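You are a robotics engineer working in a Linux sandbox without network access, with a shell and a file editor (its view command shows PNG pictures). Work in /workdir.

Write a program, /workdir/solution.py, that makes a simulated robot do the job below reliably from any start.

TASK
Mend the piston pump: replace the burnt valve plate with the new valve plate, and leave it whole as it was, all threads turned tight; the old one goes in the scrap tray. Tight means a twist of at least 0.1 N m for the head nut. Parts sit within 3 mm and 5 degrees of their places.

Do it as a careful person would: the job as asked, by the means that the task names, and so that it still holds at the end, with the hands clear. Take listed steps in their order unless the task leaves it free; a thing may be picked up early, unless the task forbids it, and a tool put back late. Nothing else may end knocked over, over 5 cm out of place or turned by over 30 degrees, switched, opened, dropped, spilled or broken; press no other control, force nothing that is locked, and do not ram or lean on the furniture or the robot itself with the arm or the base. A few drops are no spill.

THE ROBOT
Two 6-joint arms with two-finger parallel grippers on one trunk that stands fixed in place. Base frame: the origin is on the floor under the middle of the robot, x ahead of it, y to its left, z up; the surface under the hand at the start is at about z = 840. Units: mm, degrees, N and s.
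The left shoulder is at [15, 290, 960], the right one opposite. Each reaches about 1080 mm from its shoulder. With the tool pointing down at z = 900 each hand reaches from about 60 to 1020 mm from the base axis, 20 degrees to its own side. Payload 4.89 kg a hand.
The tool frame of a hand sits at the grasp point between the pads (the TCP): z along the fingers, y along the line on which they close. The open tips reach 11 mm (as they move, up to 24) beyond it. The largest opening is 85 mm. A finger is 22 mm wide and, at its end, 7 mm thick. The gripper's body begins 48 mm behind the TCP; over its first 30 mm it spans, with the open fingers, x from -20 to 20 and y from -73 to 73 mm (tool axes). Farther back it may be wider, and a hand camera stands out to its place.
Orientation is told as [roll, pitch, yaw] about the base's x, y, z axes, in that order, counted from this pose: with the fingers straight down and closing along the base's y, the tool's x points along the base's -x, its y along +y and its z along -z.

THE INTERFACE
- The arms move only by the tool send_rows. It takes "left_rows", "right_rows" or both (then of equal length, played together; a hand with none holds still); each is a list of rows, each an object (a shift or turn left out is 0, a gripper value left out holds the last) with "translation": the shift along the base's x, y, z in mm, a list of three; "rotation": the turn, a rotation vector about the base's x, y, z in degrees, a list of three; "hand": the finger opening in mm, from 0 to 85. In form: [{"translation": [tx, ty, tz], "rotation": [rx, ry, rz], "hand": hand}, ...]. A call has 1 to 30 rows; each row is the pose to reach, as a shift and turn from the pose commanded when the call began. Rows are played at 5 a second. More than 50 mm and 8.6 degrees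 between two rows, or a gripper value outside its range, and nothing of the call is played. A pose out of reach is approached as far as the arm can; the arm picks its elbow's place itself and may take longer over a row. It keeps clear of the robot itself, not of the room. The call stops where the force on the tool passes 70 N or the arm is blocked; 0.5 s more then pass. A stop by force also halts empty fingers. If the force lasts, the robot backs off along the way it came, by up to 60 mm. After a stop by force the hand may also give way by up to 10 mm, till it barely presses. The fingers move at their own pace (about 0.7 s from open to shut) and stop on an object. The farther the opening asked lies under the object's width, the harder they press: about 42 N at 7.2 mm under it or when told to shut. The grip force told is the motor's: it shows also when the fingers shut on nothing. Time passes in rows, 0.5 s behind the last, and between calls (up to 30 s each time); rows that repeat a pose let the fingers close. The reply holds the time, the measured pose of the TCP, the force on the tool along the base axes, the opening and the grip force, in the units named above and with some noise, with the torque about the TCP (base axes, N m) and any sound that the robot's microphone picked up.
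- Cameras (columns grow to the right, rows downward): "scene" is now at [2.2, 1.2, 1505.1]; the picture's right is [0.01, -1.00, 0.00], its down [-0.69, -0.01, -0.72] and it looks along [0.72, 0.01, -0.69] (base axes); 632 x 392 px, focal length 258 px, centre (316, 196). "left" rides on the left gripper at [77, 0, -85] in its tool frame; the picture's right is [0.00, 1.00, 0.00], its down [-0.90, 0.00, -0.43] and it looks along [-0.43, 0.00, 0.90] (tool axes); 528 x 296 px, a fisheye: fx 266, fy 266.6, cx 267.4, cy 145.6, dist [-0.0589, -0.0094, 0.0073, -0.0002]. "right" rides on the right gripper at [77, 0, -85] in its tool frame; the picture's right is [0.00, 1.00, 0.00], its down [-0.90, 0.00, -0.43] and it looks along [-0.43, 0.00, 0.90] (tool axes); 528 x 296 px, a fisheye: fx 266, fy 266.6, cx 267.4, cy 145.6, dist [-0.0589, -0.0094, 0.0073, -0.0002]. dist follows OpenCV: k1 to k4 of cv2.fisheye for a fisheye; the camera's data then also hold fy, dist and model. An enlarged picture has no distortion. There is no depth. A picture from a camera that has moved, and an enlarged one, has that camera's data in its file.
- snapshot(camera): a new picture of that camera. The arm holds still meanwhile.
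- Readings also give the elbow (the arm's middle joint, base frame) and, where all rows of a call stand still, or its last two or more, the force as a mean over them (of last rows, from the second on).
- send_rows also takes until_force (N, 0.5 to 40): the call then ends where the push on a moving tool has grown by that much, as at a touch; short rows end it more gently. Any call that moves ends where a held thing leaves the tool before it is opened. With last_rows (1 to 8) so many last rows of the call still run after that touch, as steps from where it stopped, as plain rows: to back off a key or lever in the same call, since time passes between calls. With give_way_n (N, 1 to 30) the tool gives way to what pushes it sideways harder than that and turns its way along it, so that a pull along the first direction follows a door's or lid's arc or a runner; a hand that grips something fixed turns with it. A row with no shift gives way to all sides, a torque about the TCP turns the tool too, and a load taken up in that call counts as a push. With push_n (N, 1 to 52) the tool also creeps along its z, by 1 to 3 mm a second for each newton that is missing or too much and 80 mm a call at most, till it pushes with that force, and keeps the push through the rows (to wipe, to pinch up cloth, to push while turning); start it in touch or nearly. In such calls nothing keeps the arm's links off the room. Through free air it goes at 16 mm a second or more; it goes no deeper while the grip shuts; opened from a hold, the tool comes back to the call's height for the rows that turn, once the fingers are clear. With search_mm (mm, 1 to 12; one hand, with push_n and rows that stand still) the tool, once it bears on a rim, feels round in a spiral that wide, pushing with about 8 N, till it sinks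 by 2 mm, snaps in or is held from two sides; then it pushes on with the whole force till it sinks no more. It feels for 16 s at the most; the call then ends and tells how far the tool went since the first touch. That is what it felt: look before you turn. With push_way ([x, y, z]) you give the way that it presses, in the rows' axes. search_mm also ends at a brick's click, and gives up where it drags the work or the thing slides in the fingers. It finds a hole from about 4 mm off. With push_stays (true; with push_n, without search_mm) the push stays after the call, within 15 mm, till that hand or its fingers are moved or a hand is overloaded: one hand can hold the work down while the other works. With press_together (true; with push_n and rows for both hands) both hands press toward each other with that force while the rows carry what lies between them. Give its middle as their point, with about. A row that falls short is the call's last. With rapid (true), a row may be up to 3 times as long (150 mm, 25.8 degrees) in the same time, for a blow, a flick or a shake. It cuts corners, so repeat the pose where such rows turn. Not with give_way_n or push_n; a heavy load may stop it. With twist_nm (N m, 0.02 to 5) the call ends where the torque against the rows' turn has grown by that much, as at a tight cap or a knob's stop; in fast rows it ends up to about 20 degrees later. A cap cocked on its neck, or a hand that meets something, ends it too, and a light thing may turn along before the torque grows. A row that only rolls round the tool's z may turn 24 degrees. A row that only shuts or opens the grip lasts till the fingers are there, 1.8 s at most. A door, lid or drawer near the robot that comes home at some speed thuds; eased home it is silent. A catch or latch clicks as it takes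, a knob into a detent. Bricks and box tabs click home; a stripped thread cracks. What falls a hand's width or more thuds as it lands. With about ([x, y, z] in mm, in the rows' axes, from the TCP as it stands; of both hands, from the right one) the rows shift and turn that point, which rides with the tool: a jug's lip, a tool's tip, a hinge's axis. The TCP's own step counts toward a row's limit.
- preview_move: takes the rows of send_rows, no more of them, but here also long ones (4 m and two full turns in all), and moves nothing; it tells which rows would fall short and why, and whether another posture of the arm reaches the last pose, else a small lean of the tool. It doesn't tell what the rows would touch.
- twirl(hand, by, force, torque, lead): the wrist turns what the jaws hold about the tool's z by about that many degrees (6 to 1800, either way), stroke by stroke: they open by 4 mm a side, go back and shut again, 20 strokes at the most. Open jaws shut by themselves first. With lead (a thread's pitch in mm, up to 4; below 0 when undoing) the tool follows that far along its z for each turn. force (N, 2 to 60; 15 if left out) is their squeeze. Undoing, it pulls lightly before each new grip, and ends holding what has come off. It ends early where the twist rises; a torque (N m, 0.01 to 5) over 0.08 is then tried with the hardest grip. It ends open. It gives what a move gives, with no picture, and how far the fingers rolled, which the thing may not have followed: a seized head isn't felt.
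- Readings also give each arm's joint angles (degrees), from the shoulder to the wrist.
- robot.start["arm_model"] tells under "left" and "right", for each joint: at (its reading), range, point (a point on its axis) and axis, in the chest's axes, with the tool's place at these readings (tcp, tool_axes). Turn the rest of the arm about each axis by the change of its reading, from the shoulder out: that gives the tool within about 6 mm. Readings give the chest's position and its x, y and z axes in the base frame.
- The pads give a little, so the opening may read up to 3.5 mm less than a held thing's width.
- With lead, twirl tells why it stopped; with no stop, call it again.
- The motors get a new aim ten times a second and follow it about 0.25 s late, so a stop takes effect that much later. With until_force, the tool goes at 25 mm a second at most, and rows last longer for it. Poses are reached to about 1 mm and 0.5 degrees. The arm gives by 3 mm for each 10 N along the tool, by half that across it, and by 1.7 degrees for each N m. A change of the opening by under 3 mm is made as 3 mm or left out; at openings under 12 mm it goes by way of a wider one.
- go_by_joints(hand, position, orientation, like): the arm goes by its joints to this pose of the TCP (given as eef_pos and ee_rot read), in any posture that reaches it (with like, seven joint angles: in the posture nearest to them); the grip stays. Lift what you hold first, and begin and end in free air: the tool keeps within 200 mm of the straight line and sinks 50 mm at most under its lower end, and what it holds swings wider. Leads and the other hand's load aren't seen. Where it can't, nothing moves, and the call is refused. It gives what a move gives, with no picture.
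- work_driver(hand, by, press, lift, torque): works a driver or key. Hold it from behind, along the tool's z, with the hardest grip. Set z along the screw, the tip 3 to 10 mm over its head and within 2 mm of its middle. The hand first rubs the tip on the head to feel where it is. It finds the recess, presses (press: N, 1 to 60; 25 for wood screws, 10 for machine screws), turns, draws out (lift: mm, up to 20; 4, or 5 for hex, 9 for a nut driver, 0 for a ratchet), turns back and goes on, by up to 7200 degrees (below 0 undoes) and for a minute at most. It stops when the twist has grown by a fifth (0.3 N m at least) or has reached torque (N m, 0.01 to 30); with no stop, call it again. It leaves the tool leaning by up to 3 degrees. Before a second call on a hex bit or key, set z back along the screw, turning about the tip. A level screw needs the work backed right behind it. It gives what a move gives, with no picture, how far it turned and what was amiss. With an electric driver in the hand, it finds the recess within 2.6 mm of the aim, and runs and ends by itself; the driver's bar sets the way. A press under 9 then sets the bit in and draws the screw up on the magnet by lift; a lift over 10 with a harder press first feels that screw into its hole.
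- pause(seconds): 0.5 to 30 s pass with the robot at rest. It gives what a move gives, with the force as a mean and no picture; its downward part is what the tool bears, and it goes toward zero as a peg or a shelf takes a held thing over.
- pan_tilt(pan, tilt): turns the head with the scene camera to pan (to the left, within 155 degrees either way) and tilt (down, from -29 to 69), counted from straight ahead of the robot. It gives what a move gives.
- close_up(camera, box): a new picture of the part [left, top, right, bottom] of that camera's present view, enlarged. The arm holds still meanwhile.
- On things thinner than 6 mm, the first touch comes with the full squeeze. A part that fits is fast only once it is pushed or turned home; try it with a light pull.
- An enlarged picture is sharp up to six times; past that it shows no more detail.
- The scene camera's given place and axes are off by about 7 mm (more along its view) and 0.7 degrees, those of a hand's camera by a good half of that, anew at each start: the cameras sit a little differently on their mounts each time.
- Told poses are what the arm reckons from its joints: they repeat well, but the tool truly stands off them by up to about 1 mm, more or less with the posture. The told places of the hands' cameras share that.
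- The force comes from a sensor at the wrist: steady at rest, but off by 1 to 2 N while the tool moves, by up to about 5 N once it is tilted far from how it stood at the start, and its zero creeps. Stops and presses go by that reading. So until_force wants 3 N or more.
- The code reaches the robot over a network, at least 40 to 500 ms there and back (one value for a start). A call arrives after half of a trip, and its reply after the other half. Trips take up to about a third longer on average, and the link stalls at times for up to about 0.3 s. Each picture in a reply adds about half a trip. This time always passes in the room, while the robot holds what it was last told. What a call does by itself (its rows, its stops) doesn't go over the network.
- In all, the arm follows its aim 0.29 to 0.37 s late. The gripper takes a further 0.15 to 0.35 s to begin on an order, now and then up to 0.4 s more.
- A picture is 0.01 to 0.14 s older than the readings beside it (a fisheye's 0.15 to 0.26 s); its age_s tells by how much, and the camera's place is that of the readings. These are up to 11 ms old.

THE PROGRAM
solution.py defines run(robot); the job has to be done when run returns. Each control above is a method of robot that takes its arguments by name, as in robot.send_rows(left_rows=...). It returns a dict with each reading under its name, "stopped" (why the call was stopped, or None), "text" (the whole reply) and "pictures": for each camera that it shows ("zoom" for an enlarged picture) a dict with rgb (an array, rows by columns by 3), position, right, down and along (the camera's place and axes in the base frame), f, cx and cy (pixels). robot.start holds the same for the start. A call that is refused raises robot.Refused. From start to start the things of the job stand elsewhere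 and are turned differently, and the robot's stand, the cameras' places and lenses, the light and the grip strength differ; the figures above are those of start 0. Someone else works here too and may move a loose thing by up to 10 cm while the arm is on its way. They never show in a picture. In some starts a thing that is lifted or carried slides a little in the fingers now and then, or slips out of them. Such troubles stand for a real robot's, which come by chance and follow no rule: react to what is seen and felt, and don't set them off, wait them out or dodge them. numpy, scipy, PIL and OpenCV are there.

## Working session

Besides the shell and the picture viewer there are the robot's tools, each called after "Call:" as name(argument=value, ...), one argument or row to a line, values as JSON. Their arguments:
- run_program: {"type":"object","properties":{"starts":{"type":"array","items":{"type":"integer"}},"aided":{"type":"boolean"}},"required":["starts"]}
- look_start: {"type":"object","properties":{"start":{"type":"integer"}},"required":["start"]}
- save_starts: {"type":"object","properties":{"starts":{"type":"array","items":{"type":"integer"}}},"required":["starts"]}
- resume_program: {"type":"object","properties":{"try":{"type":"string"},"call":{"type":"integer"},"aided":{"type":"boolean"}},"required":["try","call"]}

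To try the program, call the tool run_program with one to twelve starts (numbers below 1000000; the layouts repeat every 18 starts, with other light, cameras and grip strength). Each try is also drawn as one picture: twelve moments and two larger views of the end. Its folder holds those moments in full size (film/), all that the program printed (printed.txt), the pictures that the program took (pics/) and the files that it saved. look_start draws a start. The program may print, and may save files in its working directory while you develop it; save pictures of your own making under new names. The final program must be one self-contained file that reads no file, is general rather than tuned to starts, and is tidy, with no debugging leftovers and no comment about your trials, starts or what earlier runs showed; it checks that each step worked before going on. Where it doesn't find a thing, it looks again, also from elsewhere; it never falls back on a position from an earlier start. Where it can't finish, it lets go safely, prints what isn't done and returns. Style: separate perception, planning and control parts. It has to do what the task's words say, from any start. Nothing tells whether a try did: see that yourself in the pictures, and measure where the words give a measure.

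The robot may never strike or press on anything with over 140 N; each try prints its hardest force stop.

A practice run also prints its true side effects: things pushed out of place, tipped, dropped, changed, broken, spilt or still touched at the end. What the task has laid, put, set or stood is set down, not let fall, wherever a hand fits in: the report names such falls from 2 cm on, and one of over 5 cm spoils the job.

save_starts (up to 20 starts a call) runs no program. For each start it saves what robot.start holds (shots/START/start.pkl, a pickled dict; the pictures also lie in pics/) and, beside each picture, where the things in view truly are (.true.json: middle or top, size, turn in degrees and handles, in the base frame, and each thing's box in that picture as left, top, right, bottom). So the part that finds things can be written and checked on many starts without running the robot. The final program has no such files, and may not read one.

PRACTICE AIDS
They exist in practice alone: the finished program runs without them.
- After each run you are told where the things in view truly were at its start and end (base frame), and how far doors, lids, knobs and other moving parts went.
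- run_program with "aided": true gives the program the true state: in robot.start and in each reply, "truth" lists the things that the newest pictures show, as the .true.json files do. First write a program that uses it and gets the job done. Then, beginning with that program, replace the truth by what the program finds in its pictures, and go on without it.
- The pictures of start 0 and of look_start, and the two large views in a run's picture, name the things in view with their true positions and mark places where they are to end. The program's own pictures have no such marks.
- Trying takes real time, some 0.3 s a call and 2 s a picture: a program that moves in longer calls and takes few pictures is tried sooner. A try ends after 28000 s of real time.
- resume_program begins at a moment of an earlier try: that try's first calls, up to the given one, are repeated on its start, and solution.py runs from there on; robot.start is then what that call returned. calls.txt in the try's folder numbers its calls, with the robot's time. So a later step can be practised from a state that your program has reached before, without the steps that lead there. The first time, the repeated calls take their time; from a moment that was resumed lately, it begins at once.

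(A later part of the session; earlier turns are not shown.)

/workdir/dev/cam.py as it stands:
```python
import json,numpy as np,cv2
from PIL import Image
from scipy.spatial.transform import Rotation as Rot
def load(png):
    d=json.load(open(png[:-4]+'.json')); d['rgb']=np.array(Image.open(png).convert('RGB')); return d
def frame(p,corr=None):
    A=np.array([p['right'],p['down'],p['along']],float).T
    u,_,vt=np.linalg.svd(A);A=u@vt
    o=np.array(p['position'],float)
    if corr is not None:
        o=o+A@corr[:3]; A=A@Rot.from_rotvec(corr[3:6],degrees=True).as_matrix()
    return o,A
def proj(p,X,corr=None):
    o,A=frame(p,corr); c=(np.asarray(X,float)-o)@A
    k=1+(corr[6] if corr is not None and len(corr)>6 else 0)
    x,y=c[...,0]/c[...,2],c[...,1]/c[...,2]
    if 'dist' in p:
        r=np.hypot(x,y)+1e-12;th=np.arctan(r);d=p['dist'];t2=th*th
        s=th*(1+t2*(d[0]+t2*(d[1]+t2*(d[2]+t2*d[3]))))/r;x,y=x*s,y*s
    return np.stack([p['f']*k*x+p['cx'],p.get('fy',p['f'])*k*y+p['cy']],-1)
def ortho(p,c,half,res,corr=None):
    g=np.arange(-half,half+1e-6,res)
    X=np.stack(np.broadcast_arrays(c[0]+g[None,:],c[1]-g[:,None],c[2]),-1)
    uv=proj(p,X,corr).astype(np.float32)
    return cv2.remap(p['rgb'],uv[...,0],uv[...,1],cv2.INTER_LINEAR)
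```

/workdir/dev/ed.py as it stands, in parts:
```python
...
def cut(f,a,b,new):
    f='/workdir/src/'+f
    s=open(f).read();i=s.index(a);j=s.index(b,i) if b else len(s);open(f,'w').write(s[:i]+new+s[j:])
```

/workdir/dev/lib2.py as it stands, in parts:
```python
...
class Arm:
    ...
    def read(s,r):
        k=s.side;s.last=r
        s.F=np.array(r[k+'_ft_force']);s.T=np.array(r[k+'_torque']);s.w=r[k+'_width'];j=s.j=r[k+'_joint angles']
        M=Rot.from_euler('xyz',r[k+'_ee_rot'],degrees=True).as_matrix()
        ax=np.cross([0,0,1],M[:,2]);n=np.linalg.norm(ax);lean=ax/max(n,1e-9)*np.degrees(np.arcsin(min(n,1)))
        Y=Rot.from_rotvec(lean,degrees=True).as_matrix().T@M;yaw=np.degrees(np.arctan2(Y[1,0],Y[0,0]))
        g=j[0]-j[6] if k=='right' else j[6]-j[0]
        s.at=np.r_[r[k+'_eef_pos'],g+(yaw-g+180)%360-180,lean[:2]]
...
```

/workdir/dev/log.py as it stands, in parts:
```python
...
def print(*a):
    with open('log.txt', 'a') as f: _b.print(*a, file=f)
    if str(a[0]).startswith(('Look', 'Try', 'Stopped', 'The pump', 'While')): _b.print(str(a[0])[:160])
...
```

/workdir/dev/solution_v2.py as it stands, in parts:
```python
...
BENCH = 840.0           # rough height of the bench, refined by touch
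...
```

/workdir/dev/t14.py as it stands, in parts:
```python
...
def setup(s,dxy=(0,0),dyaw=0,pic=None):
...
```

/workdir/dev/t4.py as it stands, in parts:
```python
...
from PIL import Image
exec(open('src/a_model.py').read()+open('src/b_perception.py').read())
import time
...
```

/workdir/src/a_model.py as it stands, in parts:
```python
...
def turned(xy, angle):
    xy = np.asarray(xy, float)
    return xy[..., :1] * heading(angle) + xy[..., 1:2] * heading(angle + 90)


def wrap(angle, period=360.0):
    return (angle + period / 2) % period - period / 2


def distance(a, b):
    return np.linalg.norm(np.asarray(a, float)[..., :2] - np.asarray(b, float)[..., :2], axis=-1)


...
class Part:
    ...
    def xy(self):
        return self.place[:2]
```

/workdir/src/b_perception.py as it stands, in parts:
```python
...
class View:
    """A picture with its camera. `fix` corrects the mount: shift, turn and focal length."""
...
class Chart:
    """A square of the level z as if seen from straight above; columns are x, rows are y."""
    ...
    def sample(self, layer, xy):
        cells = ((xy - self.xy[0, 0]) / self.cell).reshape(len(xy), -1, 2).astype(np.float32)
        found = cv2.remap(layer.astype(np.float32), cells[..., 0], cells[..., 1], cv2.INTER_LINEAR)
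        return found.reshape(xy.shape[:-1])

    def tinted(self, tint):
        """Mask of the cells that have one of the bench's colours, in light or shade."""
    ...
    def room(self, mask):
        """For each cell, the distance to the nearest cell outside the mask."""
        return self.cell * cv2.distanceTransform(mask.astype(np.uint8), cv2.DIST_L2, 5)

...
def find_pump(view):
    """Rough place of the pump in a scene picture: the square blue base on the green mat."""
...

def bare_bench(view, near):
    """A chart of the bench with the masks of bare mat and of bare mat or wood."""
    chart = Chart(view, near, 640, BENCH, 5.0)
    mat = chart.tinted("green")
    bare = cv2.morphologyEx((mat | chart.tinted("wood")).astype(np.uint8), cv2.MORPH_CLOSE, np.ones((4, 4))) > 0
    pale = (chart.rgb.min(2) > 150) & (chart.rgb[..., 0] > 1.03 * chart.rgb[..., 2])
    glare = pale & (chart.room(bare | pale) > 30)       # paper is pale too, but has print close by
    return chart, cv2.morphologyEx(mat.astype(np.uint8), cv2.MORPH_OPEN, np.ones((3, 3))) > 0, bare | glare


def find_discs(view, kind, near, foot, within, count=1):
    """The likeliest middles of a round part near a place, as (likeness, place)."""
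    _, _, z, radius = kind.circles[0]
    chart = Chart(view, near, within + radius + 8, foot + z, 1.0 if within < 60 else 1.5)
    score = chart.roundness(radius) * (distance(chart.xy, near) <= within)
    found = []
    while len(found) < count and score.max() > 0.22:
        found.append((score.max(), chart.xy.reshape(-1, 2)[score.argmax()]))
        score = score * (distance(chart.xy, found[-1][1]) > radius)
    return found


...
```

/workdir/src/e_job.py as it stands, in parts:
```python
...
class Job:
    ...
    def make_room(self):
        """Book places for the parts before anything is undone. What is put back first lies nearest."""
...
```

```bash
cd /workdir; ls runs/047_start364/pics | head -40; cat dev/t17.py
```

```text
000_left.json
000_left.png
000_right.json
000_right.png
000_scene.json
000_scene.png
004_scene.json
004_scene.png
007_zoom.json
007_zoom.png
009_zoom.json
009_zoom.png
012_zoom.json
012_zoom.png
014_zoom.json
014_zoom.png
016_zoom.json
016_zoom.png
019_zoom.json
019_zoom.png
021_zoom.json
021_zoom.png
030_right.json
030_right.png
031_zoom.json
031_zoom.png
036_zoom.json
036_zoom.png
041_right.json
041_right.png
exec(open('dev/t14.py').read().split("if __name__")[0])
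for f in sorted(glob.glob('runs/0*/pics/004_scene.png')):
    s=int(f.split('start')[1].split('/')[0])
    if f>'runs/039' and f[5:8] not in ('041','042','043','046'): print(s,*(lambda r:[r] if isinstance(r,str) else (r[9],r[-2]))(report(setup(s%18,pic=f))),flush=True)
```

View /workdir/runs/047_start364/pics/004_scene.png

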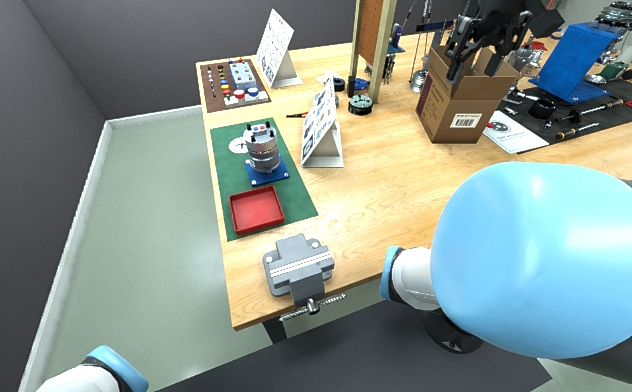

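```bash
cd /workdir && cat dev/t14.py
```

```text
# offline: whole booking on all layouts, with the plate where it is or moved; checks the carrying path
import sys,glob,pickle,json,time;sys.path.insert(0,'dev')
from cam import load
exec(''.join(open(f'src/{n}.py').read() for n in ('a_model','b_perception','c_planning','d_control','e_job')))
class Rb: start=pickle.load(open('shots/0/start.pkl','rb'))
Job.look_at_tray=lambda j: None
def setup(s,dxy=(0,0),dyaw=0,pic=None):
    p=load(pic or f'shots/{s}/pics/000_scene.png');v=View(p)
    T={t['name']:t for f in glob.glob(f'shots/{s}/pics/*.true.json') for t in json.load(open(f))['things']}
    C=np.array(T['pad head']['centre'][:2],float);a=wrap(T['pad head']['yaw']-180)
    pl=T.get('valve plate',{'centre':[885,11],'yaw':-58})
    seen=find_pump(v);tr=find_tray(v,seen,300);j=Job(Rb);j.site=Site(C,a,840);j.tray=(tr[0]+C-seen,tr[1])
    j.layout=Layout(v,seen,j.site,j.tray);j.arm=j.arms[0 if C[1]>-50 else 1]
    j.tray=j.layout.tray=(C+turned((-183,75),a),a)
    for A in j.arms: A.fix=np.zeros(7)
    for part,home in zip(j.parts,j.site.studs()+[C]*4): part.home=home;j.note_mounted(part)
    j.new.on_pump=False;j.new.place=pose(np.add(pl['centre'][:2],dxy),842,pl['yaw']+dyaw)
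    return j
def vice(j,balls):
    u,v=turned(balls[:,:2]-j.site.xy,-j.site.angle).T
    return (np.linalg.norm(np.maximum([abs(u+460)-85,abs(v-10)-80,balls[:,2]-955],0),axis=0)-balls[:,3]).min()
def report(j):
    t0=time.time();loc=lambda xy: turned(xy[:2]-j.site.xy,-j.site.angle).round().astype(int).tolist()
    try: j.make_room()
    except Trouble as e: return str(e)
    f,w=j.best_approach(j.new,True);r=f.reach
    for p in (*j.nuts,j.head,j.baffle):
        xy,_=j.free_spot(p,j.arm,[j.square_hold(j.arm,p.kind)]);p.on_pump=False;p.place=pose(xy,840,0)
    xy,hand=j.free_spot(j.new,f,j.laying_holds(f,j.new,w.grip[3],w.tilt),True)
    P=pose(xy,840,0);w2=way_to(r,j.site,PLATE,P,shifted(hand,xy,840));road=j.layout.low_road(r,PLATE,P,w2)[::-1]
    r0=j.layout.low_road(r,PLATE,j.new.place,w)
    rows=[x for a,b in zip([r0[-1],*road],[*road,w2.grip]) for x,_ in line(a,b)]
    over=max(np.linalg.norm(r.wrist(x)[2]-r.shoulder)-817 for x in rows)
    B=np.vstack([sh(x) for x in rows for sh in (hand_balls,r.balls)])
    return (f.side[0],'yaw',round(w.grip[3]),'tilt',round(w.tilt),'pump',round(w.pump),'->',round(hand[3]),loc(xy),'over',round(over),'vice',round(vice(j,B)),'leaf',round(j.site.leaflet_clearance(B)),'pump',round(cylinder_clearance(B,j.site.xy,62,1015)),[loc(p.place) for p in (j.head,j.baffle,*j.nuts)],round(time.time()-t0))
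if __name__=='__main__':
    for s in range(18): print(s,*report(setup(s)),flush=True)
```

```bash
cd /workdir && cat > dev/t18.py <<'E'
exec(open('dev/t14.py').read().split("if __name__")[0])
from PIL import Image
def draw(f,s):
    j=setup(s%18,pic=f);L=j.layout
    rgb=L.chart.rgb.copy();bare=L.room>0
    o=rgb.copy();o[~bare]=o[~bare]*0.4+[120,0,120]
    try: j.make_room();msg='ok'
    except Trouble as e: msg=str(e)
    o=np.ascontiguousarray(o.astype(np.uint8))
    for p in j.parts:
        if p.booked is not None:
            for x,y,r in p.booked:
                c=((np.array([x,y])-L.chart.xy[0,0])/5).round().astype(int)
                cv2.circle(o,tuple(map(int,c)),int(r/5),(0,0,255),1)
    print(s,msg)
    return np.hstack([np.rot90(x.astype(np.uint8))[:, ::-1] for x in (rgb,o)])
if __name__=='__main__':
    ims=[draw(f,int(f.split('start')[1].split('/')[0])) for f in sys.argv[1:]]
    Image.fromarray(np.vstack(ims)).resize((257*2*3,257*3*len(ims)),Image.NEAREST).save('dev/o.png')
E
python3 dev/t18.py runs/047_start364/pics/004_scene.png
```

```text
364 no room for the head nut
```

View /workdir/dev/o.png

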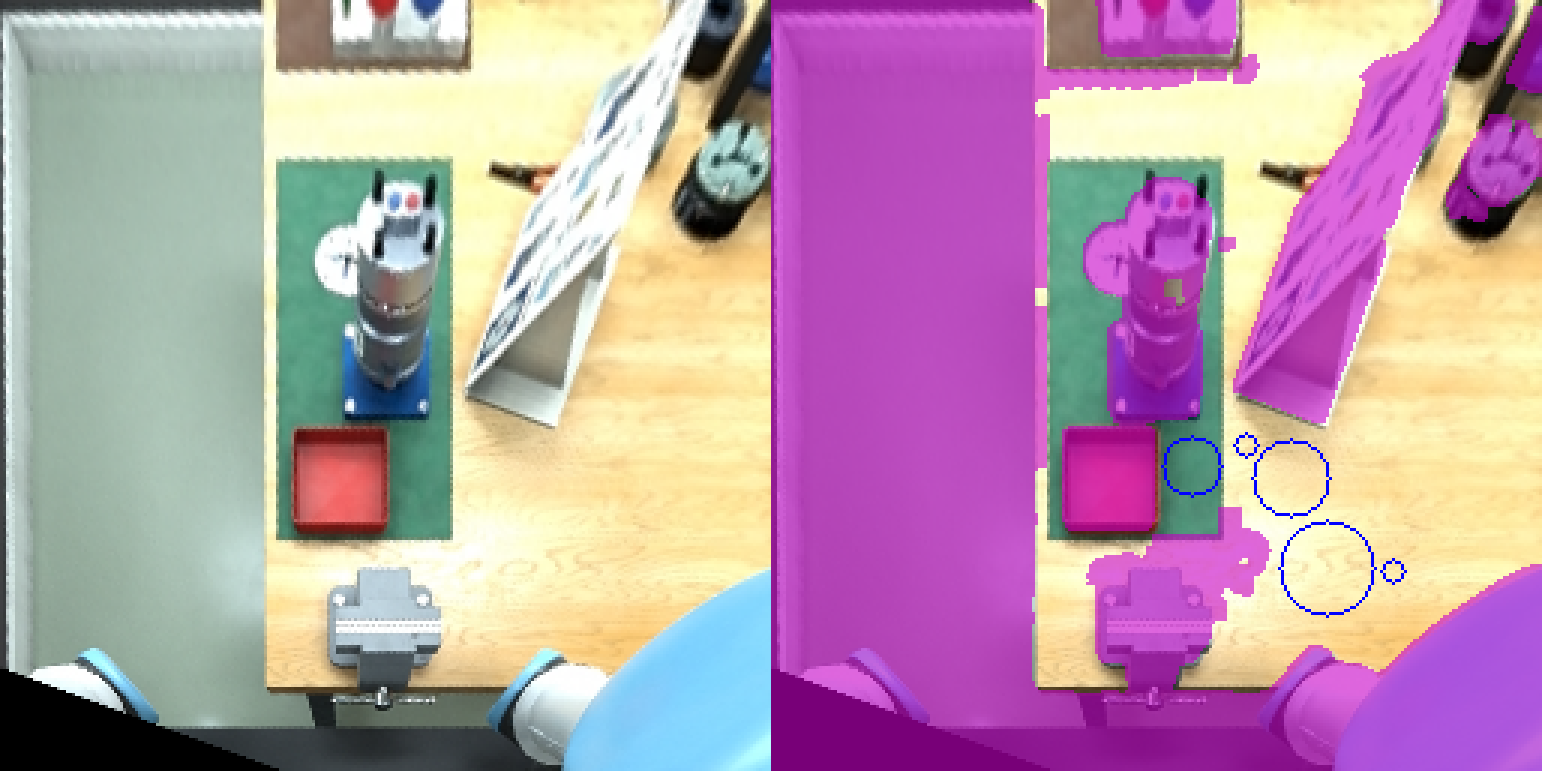

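Call:
save_starts(
  starts=[1800,1801,1802,1803,1804,1805,1806,1807,1808,1809,1810,1811,1812,1813,1814,1815,1816,1817,1818,1819],
)

```text
shots/1800: start.pkl, pics/000_scene.true.json, pics/000_right.true.json, pics/000_left.true.json
shots/1801: start.pkl, pics/000_scene.true.json, pics/000_right.true.json, pics/000_left.true.json
shots/1802: start.pkl, pics/000_scene.true.json, pics/000_right.true.json, pics/000_left.true.json
shots/1803: start.pkl, pics/000_scene.true.json, pics/000_right.true.json, pics/000_left.true.json
shots/1804: start.pkl, pics/000_scene.true.json, pics/000_right.true.json, pics/000_left.true.json
shots/1805: start.pkl, pics/000_scene.true.json, pics/000_right.true.json, pics/000_left.true.json
shots/1806: start.pkl, pics/000_scene.true.json, pics/000_right.true.json, pics/000_left.true.json
shots/1807: start.pkl, pics/000_scene.true.json, pics/000_right.true.json, pics/000_left.true.json
shots/1808: start.pkl, pics/000_scene.true.json, pics/000_right.true.json, pics/000_left.true.json
shots/1809: start.pkl, pics/000_scene.true.json, pics/000_right.true.json, pics/000_left.true.json
shots/1810: start.pkl, pics/000_scene.true.json, pics/000_right.true.json, pics/000_left.true.json
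shots/1811: start.pkl, pics/000_scene.true.json, pics/000_right.true.json, pics/000_left.true.json
shots/1812: start.pkl, pics/000_scene.true.json, pics/000_right.true.json, pics/000_left.true.json
shots/1813: start.pkl, pics/000_scene.true.json, pics/000_right.true.json, pics/000_left.true.json
shots/1814: start.pkl, pics/000_scene.true.json, pics/000_right.true.json, pics/000_left.true.json
shots/1815: start.pkl, pics/000_scene.true.json, pics/000_right.true.json, pics/000_left.true.json
shots/1816: start.pkl, pics/000_scene.true.json, pics/000_right.true.json, pics/000_left.true.json
shots/1817: start.pkl, pics/000_scene.true.json, pics/000_right.true.json, pics/000_left.true.json
shots/1818: start.pkl, pics/000_scene.true.json, pics/000_right.true.json, pics/000_left.true.json
shots/1819: start.pkl, pics/000_scene.true.json, pics/000_right.true.json, pics/000_left.true.json
```

```bash
cd /workdir && python3 - <<'E'
exec(open('dev/t14.py').read().split("if __name__")[0])
j=setup(364%18,pic='runs/047_start364/pics/004_scene.png');c=j.layout.chart
for x in range(340,480,15):
    print(x,[tuple(c.sample(c.rgb[...,k],np.array([[x,y]],float)).round().astype(int)[0].item() for k in range(3)) for y in range(-60,-300,-35)])
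E
nproc
```

```text
340 [(191, 209, 220), (192, 211, 222), (186, 205, 214), (182, 200, 210), (253, 249, 206), (252, 242, 192), (251, 238, 186)]
355 [(196, 218, 228), (192, 212, 223), (183, 204, 214), (151, 168, 176), (246, 241, 202), (253, 251, 213), (246, 240, 191)]
370 [(182, 201, 213), (185, 205, 217), (182, 202, 213), (254, 255, 255), (255, 255, 232), (253, 253, 225), (254, 253, 209)]
385 [(190, 210, 221), (186, 207, 219), (188, 210, 221), (169, 182, 186), (254, 254, 231), (253, 250, 213), (255, 253, 209)]
400 [(192, 213, 222), (192, 213, 224), (190, 211, 222), (255, 255, 242), (255, 255, 235), (255, 255, 225), (253, 249, 202)]
415 [(193, 209, 215), (181, 199, 209), (191, 209, 215), (254, 254, 237), (255, 255, 252), (255, 255, 214), (255, 255, 231)]
430 [(255, 254, 223), (255, 254, 221), (255, 255, 230), (254, 254, 233), (254, 255, 237), (252, 250, 223), (253, 254, 230)]
445 [(252, 241, 204), (255, 255, 229), (255, 254, 241), (255, 255, 253), (255, 255, 242), (255, 255, 253), (255, 255, 238)]
460 [(205, 189, 155), (252, 237, 202), (251, 250, 222), (255, 255, 238), (255, 252, 213), (255, 255, 240), (255, 255, 238)]
475 [(62, 57, 46), (65, 81, 64), (81, 137, 113), (91, 148, 123), (86, 145, 120), (255, 255, 233), (255, 255, 240)]
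2
```

Call:
save_starts(
  starts=[1820,1821,1822,1823,1824,1825,1826,1827,1828,1829,1830,1831,1832,1833,1834,1835,1836,1837,1838,1839],
)

```text
shots/1820: start.pkl, pics/000_scene.true.json, pics/000_right.true.json, pics/000_left.true.json
shots/1821: start.pkl, pics/000_scene.true.json, pics/000_right.true.json, pics/000_left.true.json
shots/1822: start.pkl, pics/000_scene.true.json, pics/000_right.true.json, pics/000_left.true.json
shots/1823: start.pkl, pics/000_scene.true.json, pics/000_right.true.json, pics/000_left.true.json
shots/1824: start.pkl, pics/000_scene.true.json, pics/000_right.true.json, pics/000_left.true.json
shots/1825: start.pkl, pics/000_scene.true.json, pics/000_right.true.json, pics/000_left.true.json
shots/1826: start.pkl, pics/000_scene.true.json, pics/000_right.true.json, pics/000_left.true.json
shots/1827: start.pkl, pics/000_scene.true.json, pics/000_right.true.json, pics/000_left.true.json
shots/1828: start.pkl, pics/000_scene.true.json, pics/000_right.true.json, pics/000_left.true.json
shots/1829: start.pkl, pics/000_scene.true.json, pics/000_right.true.json, pics/000_left.true.json
shots/1830: start.pkl, pics/000_scene.true.json, pics/000_right.true.json, pics/000_left.true.json
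shots/1831: start.pkl, pics/000_scene.true.json, pics/000_right.true.json, pics/000_left.true.json
shots/1832: start.pkl, pics/000_scene.true.json, pics/000_right.true.json, pics/000_left.true.json
shots/1833: start.pkl, pics/000_scene.true.json, pics/000_right.true.json, pics/000_left.true.json
shots/1834: start.pkl, pics/000_scene.true.json, pics/000_right.true.json, pics/000_left.true.json
shots/1835: start.pkl, pics/000_scene.true.json, pics/000_right.true.json, pics/000_left.true.json
shots/1836: start.pkl, pics/000_scene.true.json, pics/000_right.true.json, pics/000_left.true.json
shots/1837: start.pkl, pics/000_scene.true.json, pics/000_right.true.json, pics/000_left.true.json
shots/1838: start.pkl, pics/000_scene.true.json, pics/000_right.true.json, pics/000_left.true.json
shots/1839: start.pkl, pics/000_scene.true.json, pics/000_right.true.json, pics/000_left.true.json
```

Call:
save_starts(
  starts=[1840,1841,1842,1843,1844,1845,1846,1847,1848,1849,1850,1851,1852,1853,1854,1855,1856,1857,1858,1859],
)

```text
shots/1840: start.pkl, pics/000_scene.true.json, pics/000_right.true.json, pics/000_left.true.json
shots/1841: start.pkl, pics/000_scene.true.json, pics/000_right.true.json, pics/000_left.true.json
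shots/1842: start.pkl, pics/000_scene.true.json, pics/000_right.true.json, pics/000_left.true.json
shots/1843: start.pkl, pics/000_scene.true.json, pics/000_right.true.json, pics/000_left.true.json
shots/1844: start.pkl, pics/000_scene.true.json, pics/000_right.true.json, pics/000_left.true.json
shots/1845: start.pkl, pics/000_scene.true.json, pics/000_right.true.json, pics/000_left.true.json
shots/1846: start.pkl, pics/000_scene.true.json, pics/000_right.true.json, pics/000_left.true.json
shots/1847: start.pkl, pics/000_scene.true.json, pics/000_right.true.json, pics/000_left.true.json
shots/1848: start.pkl, pics/000_scene.true.json, pics/000_right.true.json, pics/000_left.true.json
shots/1849: start.pkl, pics/000_scene.true.json, pics/000_right.true.json, pics/000_left.true.json
shots/1850: start.pkl, pics/000_scene.true.json, pics/000_right.true.json, pics/000_left.true.json
shots/1851: start.pkl, pics/000_scene.true.json, pics/000_right.true.json, pics/000_left.true.json
shots/1852: start.pkl, pics/000_scene.true.json, pics/000_right.true.json, pics/000_left.true.json
shots/1853: start.pkl, pics/000_scene.true.json, pics/000_right.true.json, pics/000_left.true.json
shots/1854: start.pkl, pics/000_scene.true.json, pics/000_right.true.json, pics/000_left.true.json
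shots/1855: start.pkl, pics/000_scene.true.json, pics/000_right.true.json, pics/000_left.true.json
shots/1856: start.pkl, pics/000_scene.true.json, pics/000_right.true.json, pics/000_left.true.json
shots/1857: start.pkl, pics/000_scene.true.json, pics/000_right.true.json, pics/000_left.true.json
shots/1858: start.pkl, pics/000_scene.true.json, pics/000_right.true.json, pics/000_left.true.json
shots/1859: start.pkl, pics/000_scene.true.json, pics/000_right.true.json, pics/000_left.true.json
```

Call:
save_starts(
  starts=[1860,1861,1862,1863,1864,1865,1866,1867,1868,1869,1870,1871,1872,1873,1874,1875,1876,1877,1878,1879],
)

```text
shots/1860: start.pkl, pics/000_scene.true.json, pics/000_right.true.json, pics/000_left.true.json
shots/1861: start.pkl, pics/000_scene.true.json, pics/000_right.true.json, pics/000_left.true.json
shots/1862: start.pkl, pics/000_scene.true.json, pics/000_right.true.json, pics/000_left.true.json
shots/1863: start.pkl, pics/000_scene.true.json, pics/000_right.true.json, pics/000_left.true.json
shots/1864: start.pkl, pics/000_scene.true.json, pics/000_right.true.json, pics/000_left.true.json
shots/1865: start.pkl, pics/000_scene.true.json, pics/000_right.true.json, pics/000_left.true.json
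shots/1866: start.pkl, pics/000_scene.true.json, pics/000_right.true.json, pics/000_left.true.json
shots/1867: start.pkl, pics/000_scene.true.json, pics/000_right.true.json, pics/000_left.true.json
shots/1868: start.pkl, pics/000_scene.true.json, pics/000_right.true.json, pics/000_left.true.json
shots/1869: start.pkl, pics/000_scene.true.json, pics/000_right.true.json, pics/000_left.true.json
shots/1870: start.pkl, pics/000_scene.true.json, pics/000_right.true.json, pics/000_left.true.json
shots/1871: start.pkl, pics/000_scene.true.json, pics/000_right.true.json, pics/000_left.true.json
shots/1872: start.pkl, pics/000_scene.true.json, pics/000_right.true.json, pics/000_left.true.json
shots/1873: start.pkl, pics/000_scene.true.json, pics/000_right.true.json, pics/000_left.true.json
shots/1874: start.pkl, pics/000_scene.true.json, pics/000_right.true.json, pics/000_left.true.json
shots/1875: start.pkl, pics/000_scene.true.json, pics/000_right.true.json, pics/000_left.true.json
shots/1876: start.pkl, pics/000_scene.true.json, pics/000_right.true.json, pics/000_left.true.json
shots/1877: start.pkl, pics/000_scene.true.json, pics/000_right.true.json, pics/000_left.true.json
shots/1878: start.pkl, pics/000_scene.true.json, pics/000_right.true.json, pics/000_left.true.json
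shots/1879: start.pkl, pics/000_scene.true.json, pics/000_right.true.json, pics/000_left.true.json
```

Call:
save_starts(
  starts=[1880,1881,1882,1883,1884,1885,1886,1887,1888,1889,1890,1891,1892,1893,1894,1895,1896,1897,1898,1899],
)

```text
shots/1880: start.pkl, pics/000_scene.true.json, pics/000_right.true.json, pics/000_left.true.json
shots/1881: start.pkl, pics/000_scene.true.json, pics/000_right.true.json, pics/000_left.true.json
shots/1882: start.pkl, pics/000_scene.true.json, pics/000_right.true.json, pics/000_left.true.json
shots/1883: start.pkl, pics/000_scene.true.json, pics/000_right.true.json, pics/000_left.true.json
shots/1884: start.pkl, pics/000_scene.true.json, pics/000_right.true.json, pics/000_left.true.json
shots/1885: start.pkl, pics/000_scene.true.json, pics/000_right.true.json, pics/000_left.true.json
shots/1886: start.pkl, pics/000_scene.true.json, pics/000_right.true.json, pics/000_left.true.json
shots/1887: start.pkl, pics/000_scene.true.json, pics/000_right.true.json, pics/000_left.true.json
shots/1888: start.pkl, pics/000_scene.true.json, pics/000_right.true.json, pics/000_left.true.json
shots/1889: start.pkl, pics/000_scene.true.json, pics/000_right.true.json, pics/000_left.true.json
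shots/1890: start.pkl, pics/000_scene.true.json, pics/000_right.true.json, pics/000_left.true.json
shots/1891: start.pkl, pics/000_scene.true.json, pics/000_right.true.json, pics/000_left.true.json
shots/1892: start.pkl, pics/000_scene.true.json, pics/000_right.true.json, pics/000_left.true.json
shots/1893: start.pkl, pics/000_scene.true.json, pics/000_right.true.json, pics/000_left.true.json
shots/1894: start.pkl, pics/000_scene.true.json, pics/000_right.true.json, pics/000_left.true.json
shots/1895: start.pkl, pics/000_scene.true.json, pics/000_right.true.json, pics/000_left.true.json
shots/1896: start.pkl, pics/000_scene.true.json, pics/000_right.true.json, pics/000_left.true.json
shots/1897: start.pkl, pics/000_scene.true.json, pics/000_right.true.json, pics/000_left.true.json
shots/1898: start.pkl, pics/000_scene.true.json, pics/000_right.true.json, pics/000_left.true.json
shots/1899: start.pkl, pics/000_scene.true.json, pics/000_right.true.json, pics/000_left.true.json
```

```bash
cd /workdir; cat > dev/t19.py <<'E'
# offline: booking over many lights
import os;os.environ['OMP_NUM_THREADS']='1';os.environ['OPENBLAS_NUM_THREADS']='1'
exec(open('dev/t14.py').read().split("if __name__")[0])
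cv2.setNumThreads(1)
from multiprocessing import Pool
def one(f):
    s=int(f.split('/')[1].split('start')[-1])
    try:
        j=setup(s%18,pic=f)
    except Exception as e: return s,'SETUP',repr(e)
    try: j.make_room()
    except Trouble as e: return s,'FAIL',str(e)
    return s,'ok',[int(distance(p.booked[0],j.site.xy)) for p in (j.new,j.head,j.baffle,*j.nuts)]
if __name__=='__main__':
    fs=sys.argv[1:] or sorted(glob.glob('shots/18??/pics/000_scene.png'))
    with Pool(2) as P:
        for r in P.imap(one,fs): print(r[0],r[0]%18,*r[1:],flush=True)
E
time python3 dev/t19.py > dev/t19_old.txt; grep -vc ok dev/t19_old.txt; grep -v ok dev/t19_old.txt; python3 - <<'E'
import json,glob
for s in (1800,1801,1802,1818,1836,1804,1822,1840):
    T={t['name']:t for f in glob.glob(f'/workdir/shots/{s}/pics/*.true.json') for t in json.load(open(f))['things']}
    print(s,T['pad head']['centre'],T.get('valve plate',{}).get('centre'))
E
```

```text
1
1830 12 FAIL no room for the new valve plate
1800 [725.0, -100.0, 1000.0] [935.0, -65.0, 857.0]
1801 [725.0, 0.0, 1000.0] [892.0, 67.0, 857.0]
1802 [725.0, 0.0, 1000.0] [896.0, -17.0, 857.0]
1818 [725.0, -100.0, 1000.0] [935.0, -65.0, 857.0]
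1836 [725.0, -100.0, 1000.0] [935.0, -65.0, 857.0]
1804 [725.0, -100.0, 1000.0] [908.0, -38.0, 857.0]
1822 [725.0, -100.0, 1000.0] [908.0, -38.0, 857.0]
1840 [725.0, -100.0, 1000.0] [908.0, -38.0, 857.0]
real	1m38.004s
user	3m9.566s
sys	0m1.180s
```

```bash
cd /workdir && sort -k2,2n -k1,1n dev/t19_old.txt | awk '{printf "%s  |  ", $0; if (NR%3==0) print ""}' | tr -d ',' | sed 's/ok //g'; python3 - <<'E'
exec(open('dev/t18.py').read().split("if __name__=='__main__':\n    ims")[0])
im=draw('shots/1830/pics/000_scene.png',1830)
Image.fromarray(im).resize((257*2*3,257*3),Image.NEAREST).save('dev/o.png')
E
```

```text
1800 0 [275 393 407 560 519 494 468]  |  1818 0 [275 395 411 564 523 498 471]  |  1836 0 [275 393 407 560 519 494 468]  |  
1854 0 [268 384 397 514 490 484 450]  |  1872 0 [275 393 407 560 519 494 468]  |  1890 0 [275 393 407 560 519 494 468]  |  
1801 1 [272 382 172 500 481 436 374]  |  1819 1 [275 389 172 509 487 439 381]  |  1837 1 [252 265 152 295 290 261 245]  |  
1855 1 [272 386 170 502 480 435 378]  |  1873 1 [279 391 177 498 435 443 382]  |  1891 1 [272 384 170 503 482 436 375]  |  
1802 2 [304 400 445 533 286 536 493]  |  1820 2 [300 396 161 391 460 199 403]  |  1838 2 [279 366 205 415 436 176 381]  |  
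1856 2 [304 405 435 297 201 513 477]  |  1874 2 [308 430 196 473 521 459 410]  |  1892 2 [301 420 191 161 514 451 403]  |  
1803 3 [257 399 177 467 460 402 337]  |  1821 3 [251 354 422 502 473 461 458]  |  1839 3 [318 452 259 491 481 442 380]  |  
1857 3 [240 349 422 510 502 469 458]  |  1875 3 [244 352 426 514 505 471 461]  |  1893 3 [329 255 219 482 450 413 384]  |  
1804 4 [243 351 152 461 451 410 347]  |  1822 4 [234 346 228 463 447 434 384]  |  1840 4 [250 358 154 475 458 417 354]  |  
1858 4 [250 363 154 482 460 417 355]  |  1876 4 [250 358 154 475 458 417 354]  |  1894 4 [237 348 226 450 452 410 349]  |  
1805 5 [350 442 163 510 483 454 438]  |  1823 5 [354 434 152 483 507 451 447]  |  1841 5 [350 442 163 548 510 454 438]  |  
1859 5 [378 498 441 349 532 617 482]  |  1877 5 [348 438 163 544 507 451 438]  |  1895 5 [350 442 145 548 510 454 445]  |  
1806 6 [332 472 177 510 507 480 430]  |  1824 6 [348 438 226 551 514 461 449]  |  1842 6 [343 438 226 507 483 447 434]  |  
1860 6 [345 434 152 504 488 448 438]  |  1878 6 [332 502 170 475 434 378 317]  |  1896 6 [352 438 154 548 510 454 454]  |  
1807 7 [290 442 175 375 414 411 362]  |  1825 7 [261 362 154 478 466 424 365]  |  1843 7 [253 360 191 472 459 417 357]  |  
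1861 7 [261 357 149 470 442 417 361]  |  1879 7 [260 360 152 461 434 417 360]  |  1897 7 [257 360 154 420 361 352 307]  |  
1808 8 [313 443 199 472 447 414 384]  |  1826 8 [297 425 189 468 446 403 384]  |  1844 8 [316 443 200 473 451 417 388]  |  
1862 8 [316 447 200 475 451 417 388]  |  1880 8 [309 440 194 468 447 410 384]  |  1898 8 [301 431 189 470 446 406 384]  |  
1809 9 [249 409 152 497 477 443 414]  |  1827 9 [267 418 152 501 488 442 426]  |  1845 9 [256 418 158 499 481 442 418]  |  
1863 9 [263 424 152 502 485 445 422]  |  1881 9 [300 443 166 502 492 473 422]  |  1899 9 [293 443 161 506 472 456 394]  |  
1810 10 [301 411 161 475 546 481 410]  |  1828 10 [249 355 152 518 457 413 353]  |  1846 10 [256 367 158 532 475 435 361]  |  
1864 10 [256 364 158 483 467 424 364]  |  1882 10 [256 360 172 478 461 417 357]  |  1811 11 [304 451 189 438 530 536 480]  |  
1829 11 [301 448 191 530 505 548 486]  |  1847 11 [311 443 191 502 442 531 486]  |  1865 11 [309 460 194 505 426 551 495]  |  
1883 11 [311 451 200 516 434 548 487]  |  1812 12 [354 498 178 617 499 443 402]  |  1830 12 FAIL no room for the new valve plate  |  
1848 12 [328 436 448 502 412 527 457]  |  1866 12 [353 440 166 514 509 454 453]  |  1884 12 [339 445 149 502 484 443 430]  |  
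1813 13 [290 207 190 195 417 309 362]  |  1831 13 [343 202 166 190 333 160 235]  |  1849 13 [322 207 216 434 390 220 341]  |  
1867 13 [280 204 179 390 365 341 309]  |  1885 13 [339 205 230 275 162 190 235]  |  1814 14 [286 405 180 453 507 447 392]  |  
1832 14 [286 405 180 453 510 447 392]  |  1850 14 [321 411 170 434 487 474 424]  |  1868 14 [290 407 180 445 386 456 393]  |  
1886 14 [286 400 182 497 384 451 389]  |  1815 15 [268 386 166 505 491 446 442]  |  1833 15 [268 389 166 495 490 449 442]  |  
1851 15 [272 393 178 495 494 453 442]  |  1869 15 [265 384 166 495 486 445 442]  |  1887 15 [265 382 166 349 300 248 255]  |  
1816 16 [231 342 217 460 443 434 384]  |  1834 16 [234 343 149 482 460 431 380]  |  1852 16 [234 343 226 482 460 431 380]  |  
1870 16 [241 350 154 486 466 434 384]  |  1888 16 [234 343 149 460 460 431 380]  |  1817 17 [270 301 205 311 307 265 244]  |  
1835 17 [313 437 199 522 388 460 413]  |  1853 17 [309 432 194 477 518 456 410]  |  1871 17 [305 428 194 513 507 452 406]  |  
1889 17 [308 430 196 388 473 459 410]  |  1830 no room for the new valve plate
```

View /workdir/dev/o.png

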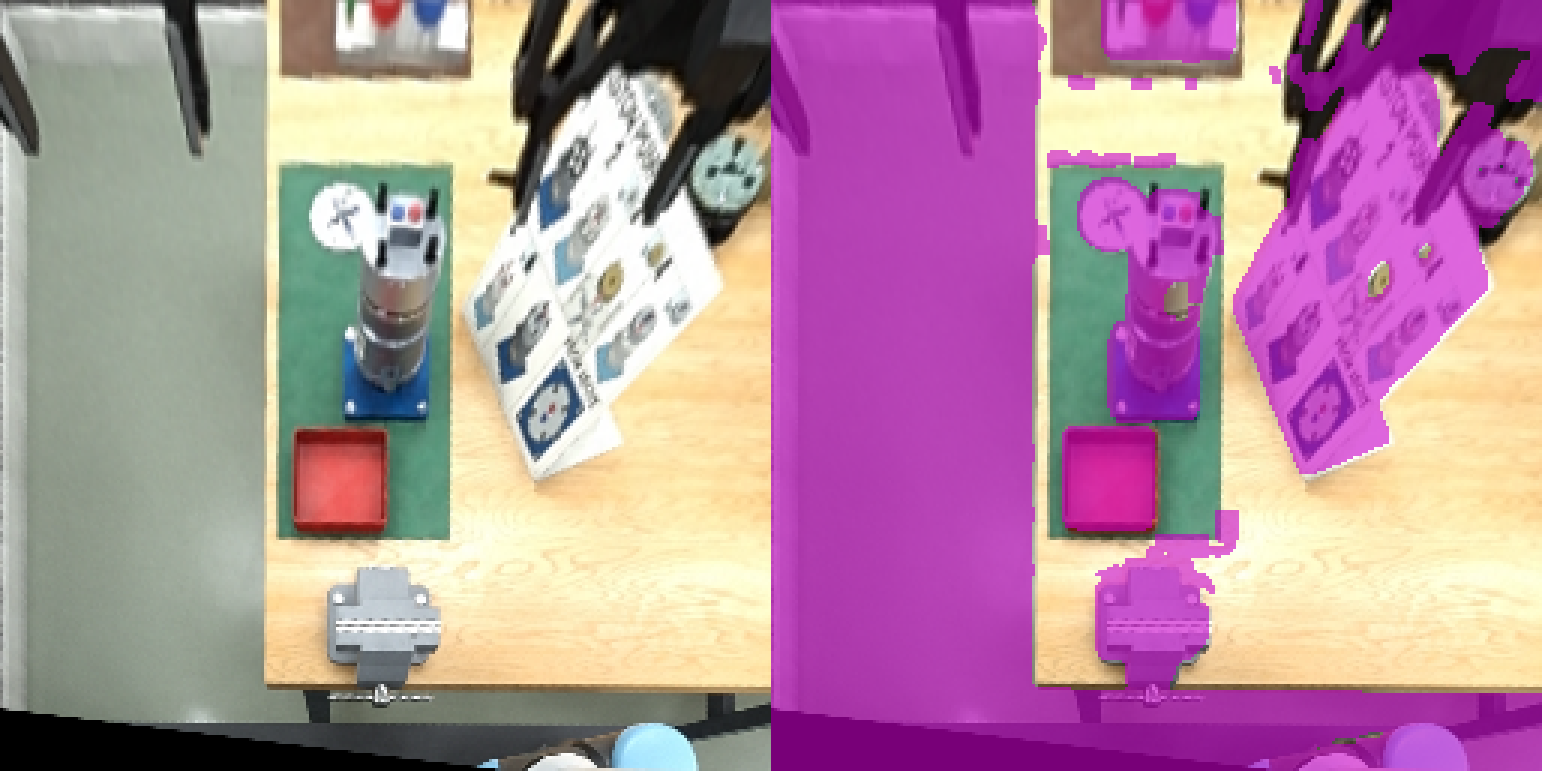

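```bash
cd /workdir && cat dev/ed.py && python3 - <<'E'
import sys;sys.path.insert(0,'/workdir/dev')
from ed import *
cut('src/b_perception.py','def bare_bench','def find_discs','''def bare_bench(view, near):
    """A chart of the bench with the masks of bare mat and of bare mat or wood."""
    def morphed(mask, how, size):
        return cv2.morphologyEx(mask.astype(np.uint8), how, np.ones((size, size))) > 0

    chart = Chart(view, near, 640, BENCH, 5.0)
    red, blue, whiteness = chart.rgb[..., 0], chart.rgb[..., 2], chart.rgb.min(2)
    mat = chart.tinted("green") & (chart.rgb.max(2) > 20)
    bare = morphed(mat | chart.tinted("wood") & (red > 45), cv2.MORPH_CLOSE, 4)
    plain = bare | (whiteness > 150) & (red > 1.03 * blue)
    plain |= morphed(plain, cv2.MORPH_CLOSE, 5) & ((whiteness > 235) | (chart.room(~mat) < 12))
    glare = chart.room(plain) > 30      # paper is pale too, but has print close by
    return chart, morphed(mat, cv2.MORPH_OPEN, 3), bare | glare


''')
E
cat > dev/t20.py <<'E'
exec(open('dev/t14.py').read().split("if __name__")[0])
from PIL import Image
old={};exec(open('dev/solution_v2.py').read(),old)
fs=sorted(glob.glob('shots/18??/pics/000_scene.png'))+['runs/047_start364/pics/004_scene.png']
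rows=[]
for f in fs:
    v=View(load(f));p=find_pump(v);c,m,b=bare_bench(v,p);_,m0,b0=old['bare_bench'](v,p)
    near=distance(c.xy,p-(200,150))<420
    rows.append((f,c,b,b0,np.median(c.rgb[c.tinted('wood')&near],0),np.median(c.rgb[m],0),(b&~b0&near).sum(),(b0&~b&near).sum()))
print('wood',sorted(r[4].astype(int).tolist() for r in rows)[::10]);print('mat',sorted(r[5].astype(int).tolist() for r in rows)[::10])
def pic(r):
    f,c,b,b0=r[:4];o=c.rgb.copy();o[~b]=o[~b]*0.5+[100,0,100];o[b&~b0]=(0,255,0);o[b0&~b]=(0,0,255)
    o=np.ascontiguousarray(np.rot90(o.astype(np.uint8))[:,::-1]);o=cv2.resize(o[50:,70:],None,fx=2,fy=2,interpolation=cv2.INTER_NEAREST)
    cv2.putText(o,f.split('/')[1],(5,15),0,0.5,(255,255,0),1);return o
sel=sorted(rows,key=lambda r:-r[6])[:8]+sorted(rows,key=lambda r:-r[7])[:2]+sorted(rows,key=lambda r:r[4][0])[:2]
Image.fromarray(np.vstack([np.hstack([pic(r) for r in sel[i:i+4]]) for i in (0,4,8)])).save('dev/o.png')
E
python3 dev/t20.py
```

```text
def sub(f,a,b):
    f='/workdir/src/'+f if not f.startswith('dev') else '/workdir/'+f
    s=open(f).read();assert s.count(a)==1,(f,a,s.count(a));open(f,'w').write(s.replace(a,b))
def cut(f,a,b,new):
    f='/workdir/src/'+f
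    s=open(f).read();i=s.index(a);j=s.index(b,i) if b else len(s);open(f,'w').write(s[:i]+new+s[j:])
wood [[165, 143, 103], [185, 148, 95], [193, 156, 110], [200, 168, 118], [205, 167, 116], [212, 175, 124], [215, 184, 133], [220, 189, 147], [227, 186, 138], [242, 204, 154], [253, 230, 176]]
mat [[47, 82, 63], [57, 90, 71], [60, 98, 74], [63, 104, 78], [65, 106, 80], [67, 112, 87], [70, 115, 91], [73, 122, 97], [78, 125, 105], [87, 139, 111], [97, 147, 121]]Traceback (most recent call last):
  File "<stdin>", line 3, in <module>
  File "/workdir/dev/ed.py", line 6, in cut
    s=open(f).read();i=s.index(a);j=s.index(b,i) if b else len(s);open(f,'w').write(s[:i]+new+s[j:])
      ~~~~^^^
FileNotFoundError: [Errno 2] No such file or directory: '/workdir/src/src/b_perception.py'
```

View /workdir/dev/o.png

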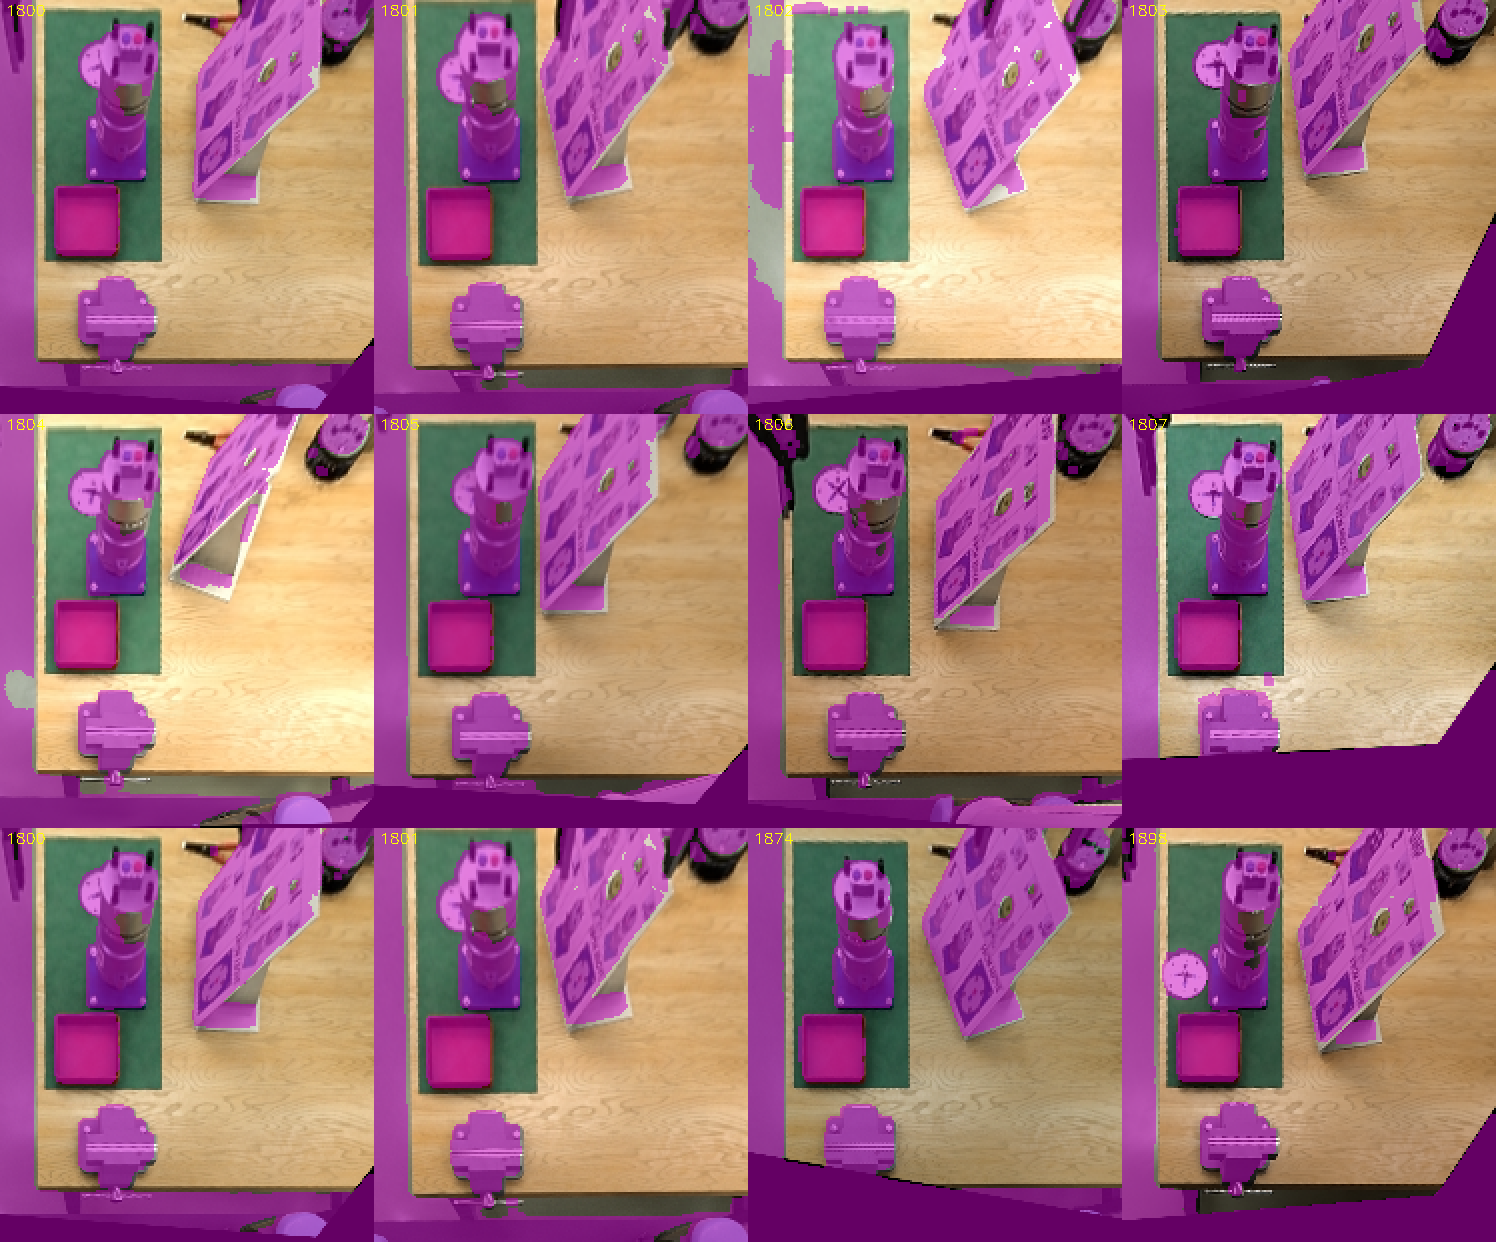

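```bash
cd /workdir && cat > dev/t21.py <<'E'
exec(open('dev/t14.py').read().split("if __name__")[0])
from PIL import Image
fs=sorted(glob.glob('shots/*/pics/000_scene.png'))+sorted(glob.glob('runs/04[47]*/pics/004_scene.png'))
rows=[]
def truth(s):
    T={t['name']:t for f in glob.glob(f'shots/{s%18}/pics/*.true.json') for t in json.load(open(f))['things']}
    return np.array(T['pad head']['centre'][:2],float),wrap(T['pad head']['yaw']-180)
for f in fs:
    s=int(f.split('/')[1].split('start')[-1]);C,a=truth(s)
    v=View(load(f));p=find_pump(v);c,m,b=bare_bench(v,p)
    u,w=np.moveaxis(turned(c.xy-p,-a),-1,0)
    seen=c.rgb.max(2)>0
    floor=(w>230)&(w<500)&(u>-450)&(u<100)&seen; wood=(w<-110)&(w>-400)&(u>-450)&(u<-260)&seen
    rows.append(dict(s=s,c=c,b=b,m=m,fl=(b&floor).sum()/max(1,floor.sum()),wd=(~b&wood).sum(),F=np.median(c.rgb[floor],0),W=np.median(c.rgb[wood],0),M=np.median(c.rgb[m],0),a=a,err=distance(p,C)))
def pic(r):
    c,b=r['c'],r['b'];o=c.rgb.copy();o[~b]=o[~b]*0.5+[100,0,100]
    o=np.ascontiguousarray(np.rot90(o.astype(np.uint8))[:,::-1]);o=cv2.resize(o,None,fx=1.5,fy=1.5,interpolation=cv2.INTER_NEAREST)
    cv2.putText(o,str(r['s']),(5,15),0,0.5,(255,255,0),1);return o
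if __name__=='__main__':
    print('pump err',max(r['err'] for r in rows),'angles',sorted({round(r['a']) for r in rows}))
    A=sorted(rows,key=lambda r:-r['fl'])[:8];B=sorted(rows,key=lambda r:-r['wd'])[:4]
    print('floor>1%:',sum(r['fl']>0.01 for r in rows),'of',len(rows),' wood holes>5:',sum(r['wd']>5 for r in rows))
    for r in A+B: print(r['s'],round(r['fl'],2),r['wd'],r['F'].astype(int),r['W'].astype(int),r['M'].astype(int))
    sel=A+B
    Image.fromarray(np.vstack([np.hstack([pic(r) for r in sel[i:i+4]]) for i in (0,4,8)])).save('dev/o.png')
E
python3 dev/t21.py
```

```text
pump err 37.821216855680944 angles [0, 45]
floor>1%: 21 of 128  wood holes>5: 18
1817 1.0 0 [116 113  92] [252 205 153] [ 80 121  89]
1837 1.0 0 [137 133 108] [236 184 128] [ 75 113  81]
1858 0.6 0 [175 182 167] [254 222 175] [ 97 147 121]
1887 0.55 0 [92 93 74] [211 174 129] [59 95 69]
1839 0.4 0 [163 171 155] [243 209 164] [ 92 140 115]
1897 0.21 0 [172 173 150] [251 208 155] [ 94 139 108]
1813 0.15 199 [51 52 46] [209 171 138] [57 94 78]
1822 0.12 0 [125 123 103] [208 164 118] [ 66 100  75]
364 0.0 241 [166 190 176] [254 238 182] [ 89 155 128]
1885 0.0 206 [104 120 110] [201 183 147] [ 59 109  89]
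1813 0.15 199 [51 52 46] [209 171 138] [57 94 78]
1849 0.01 195 [52 58 50] [200 178 144] [50 90 72]
```

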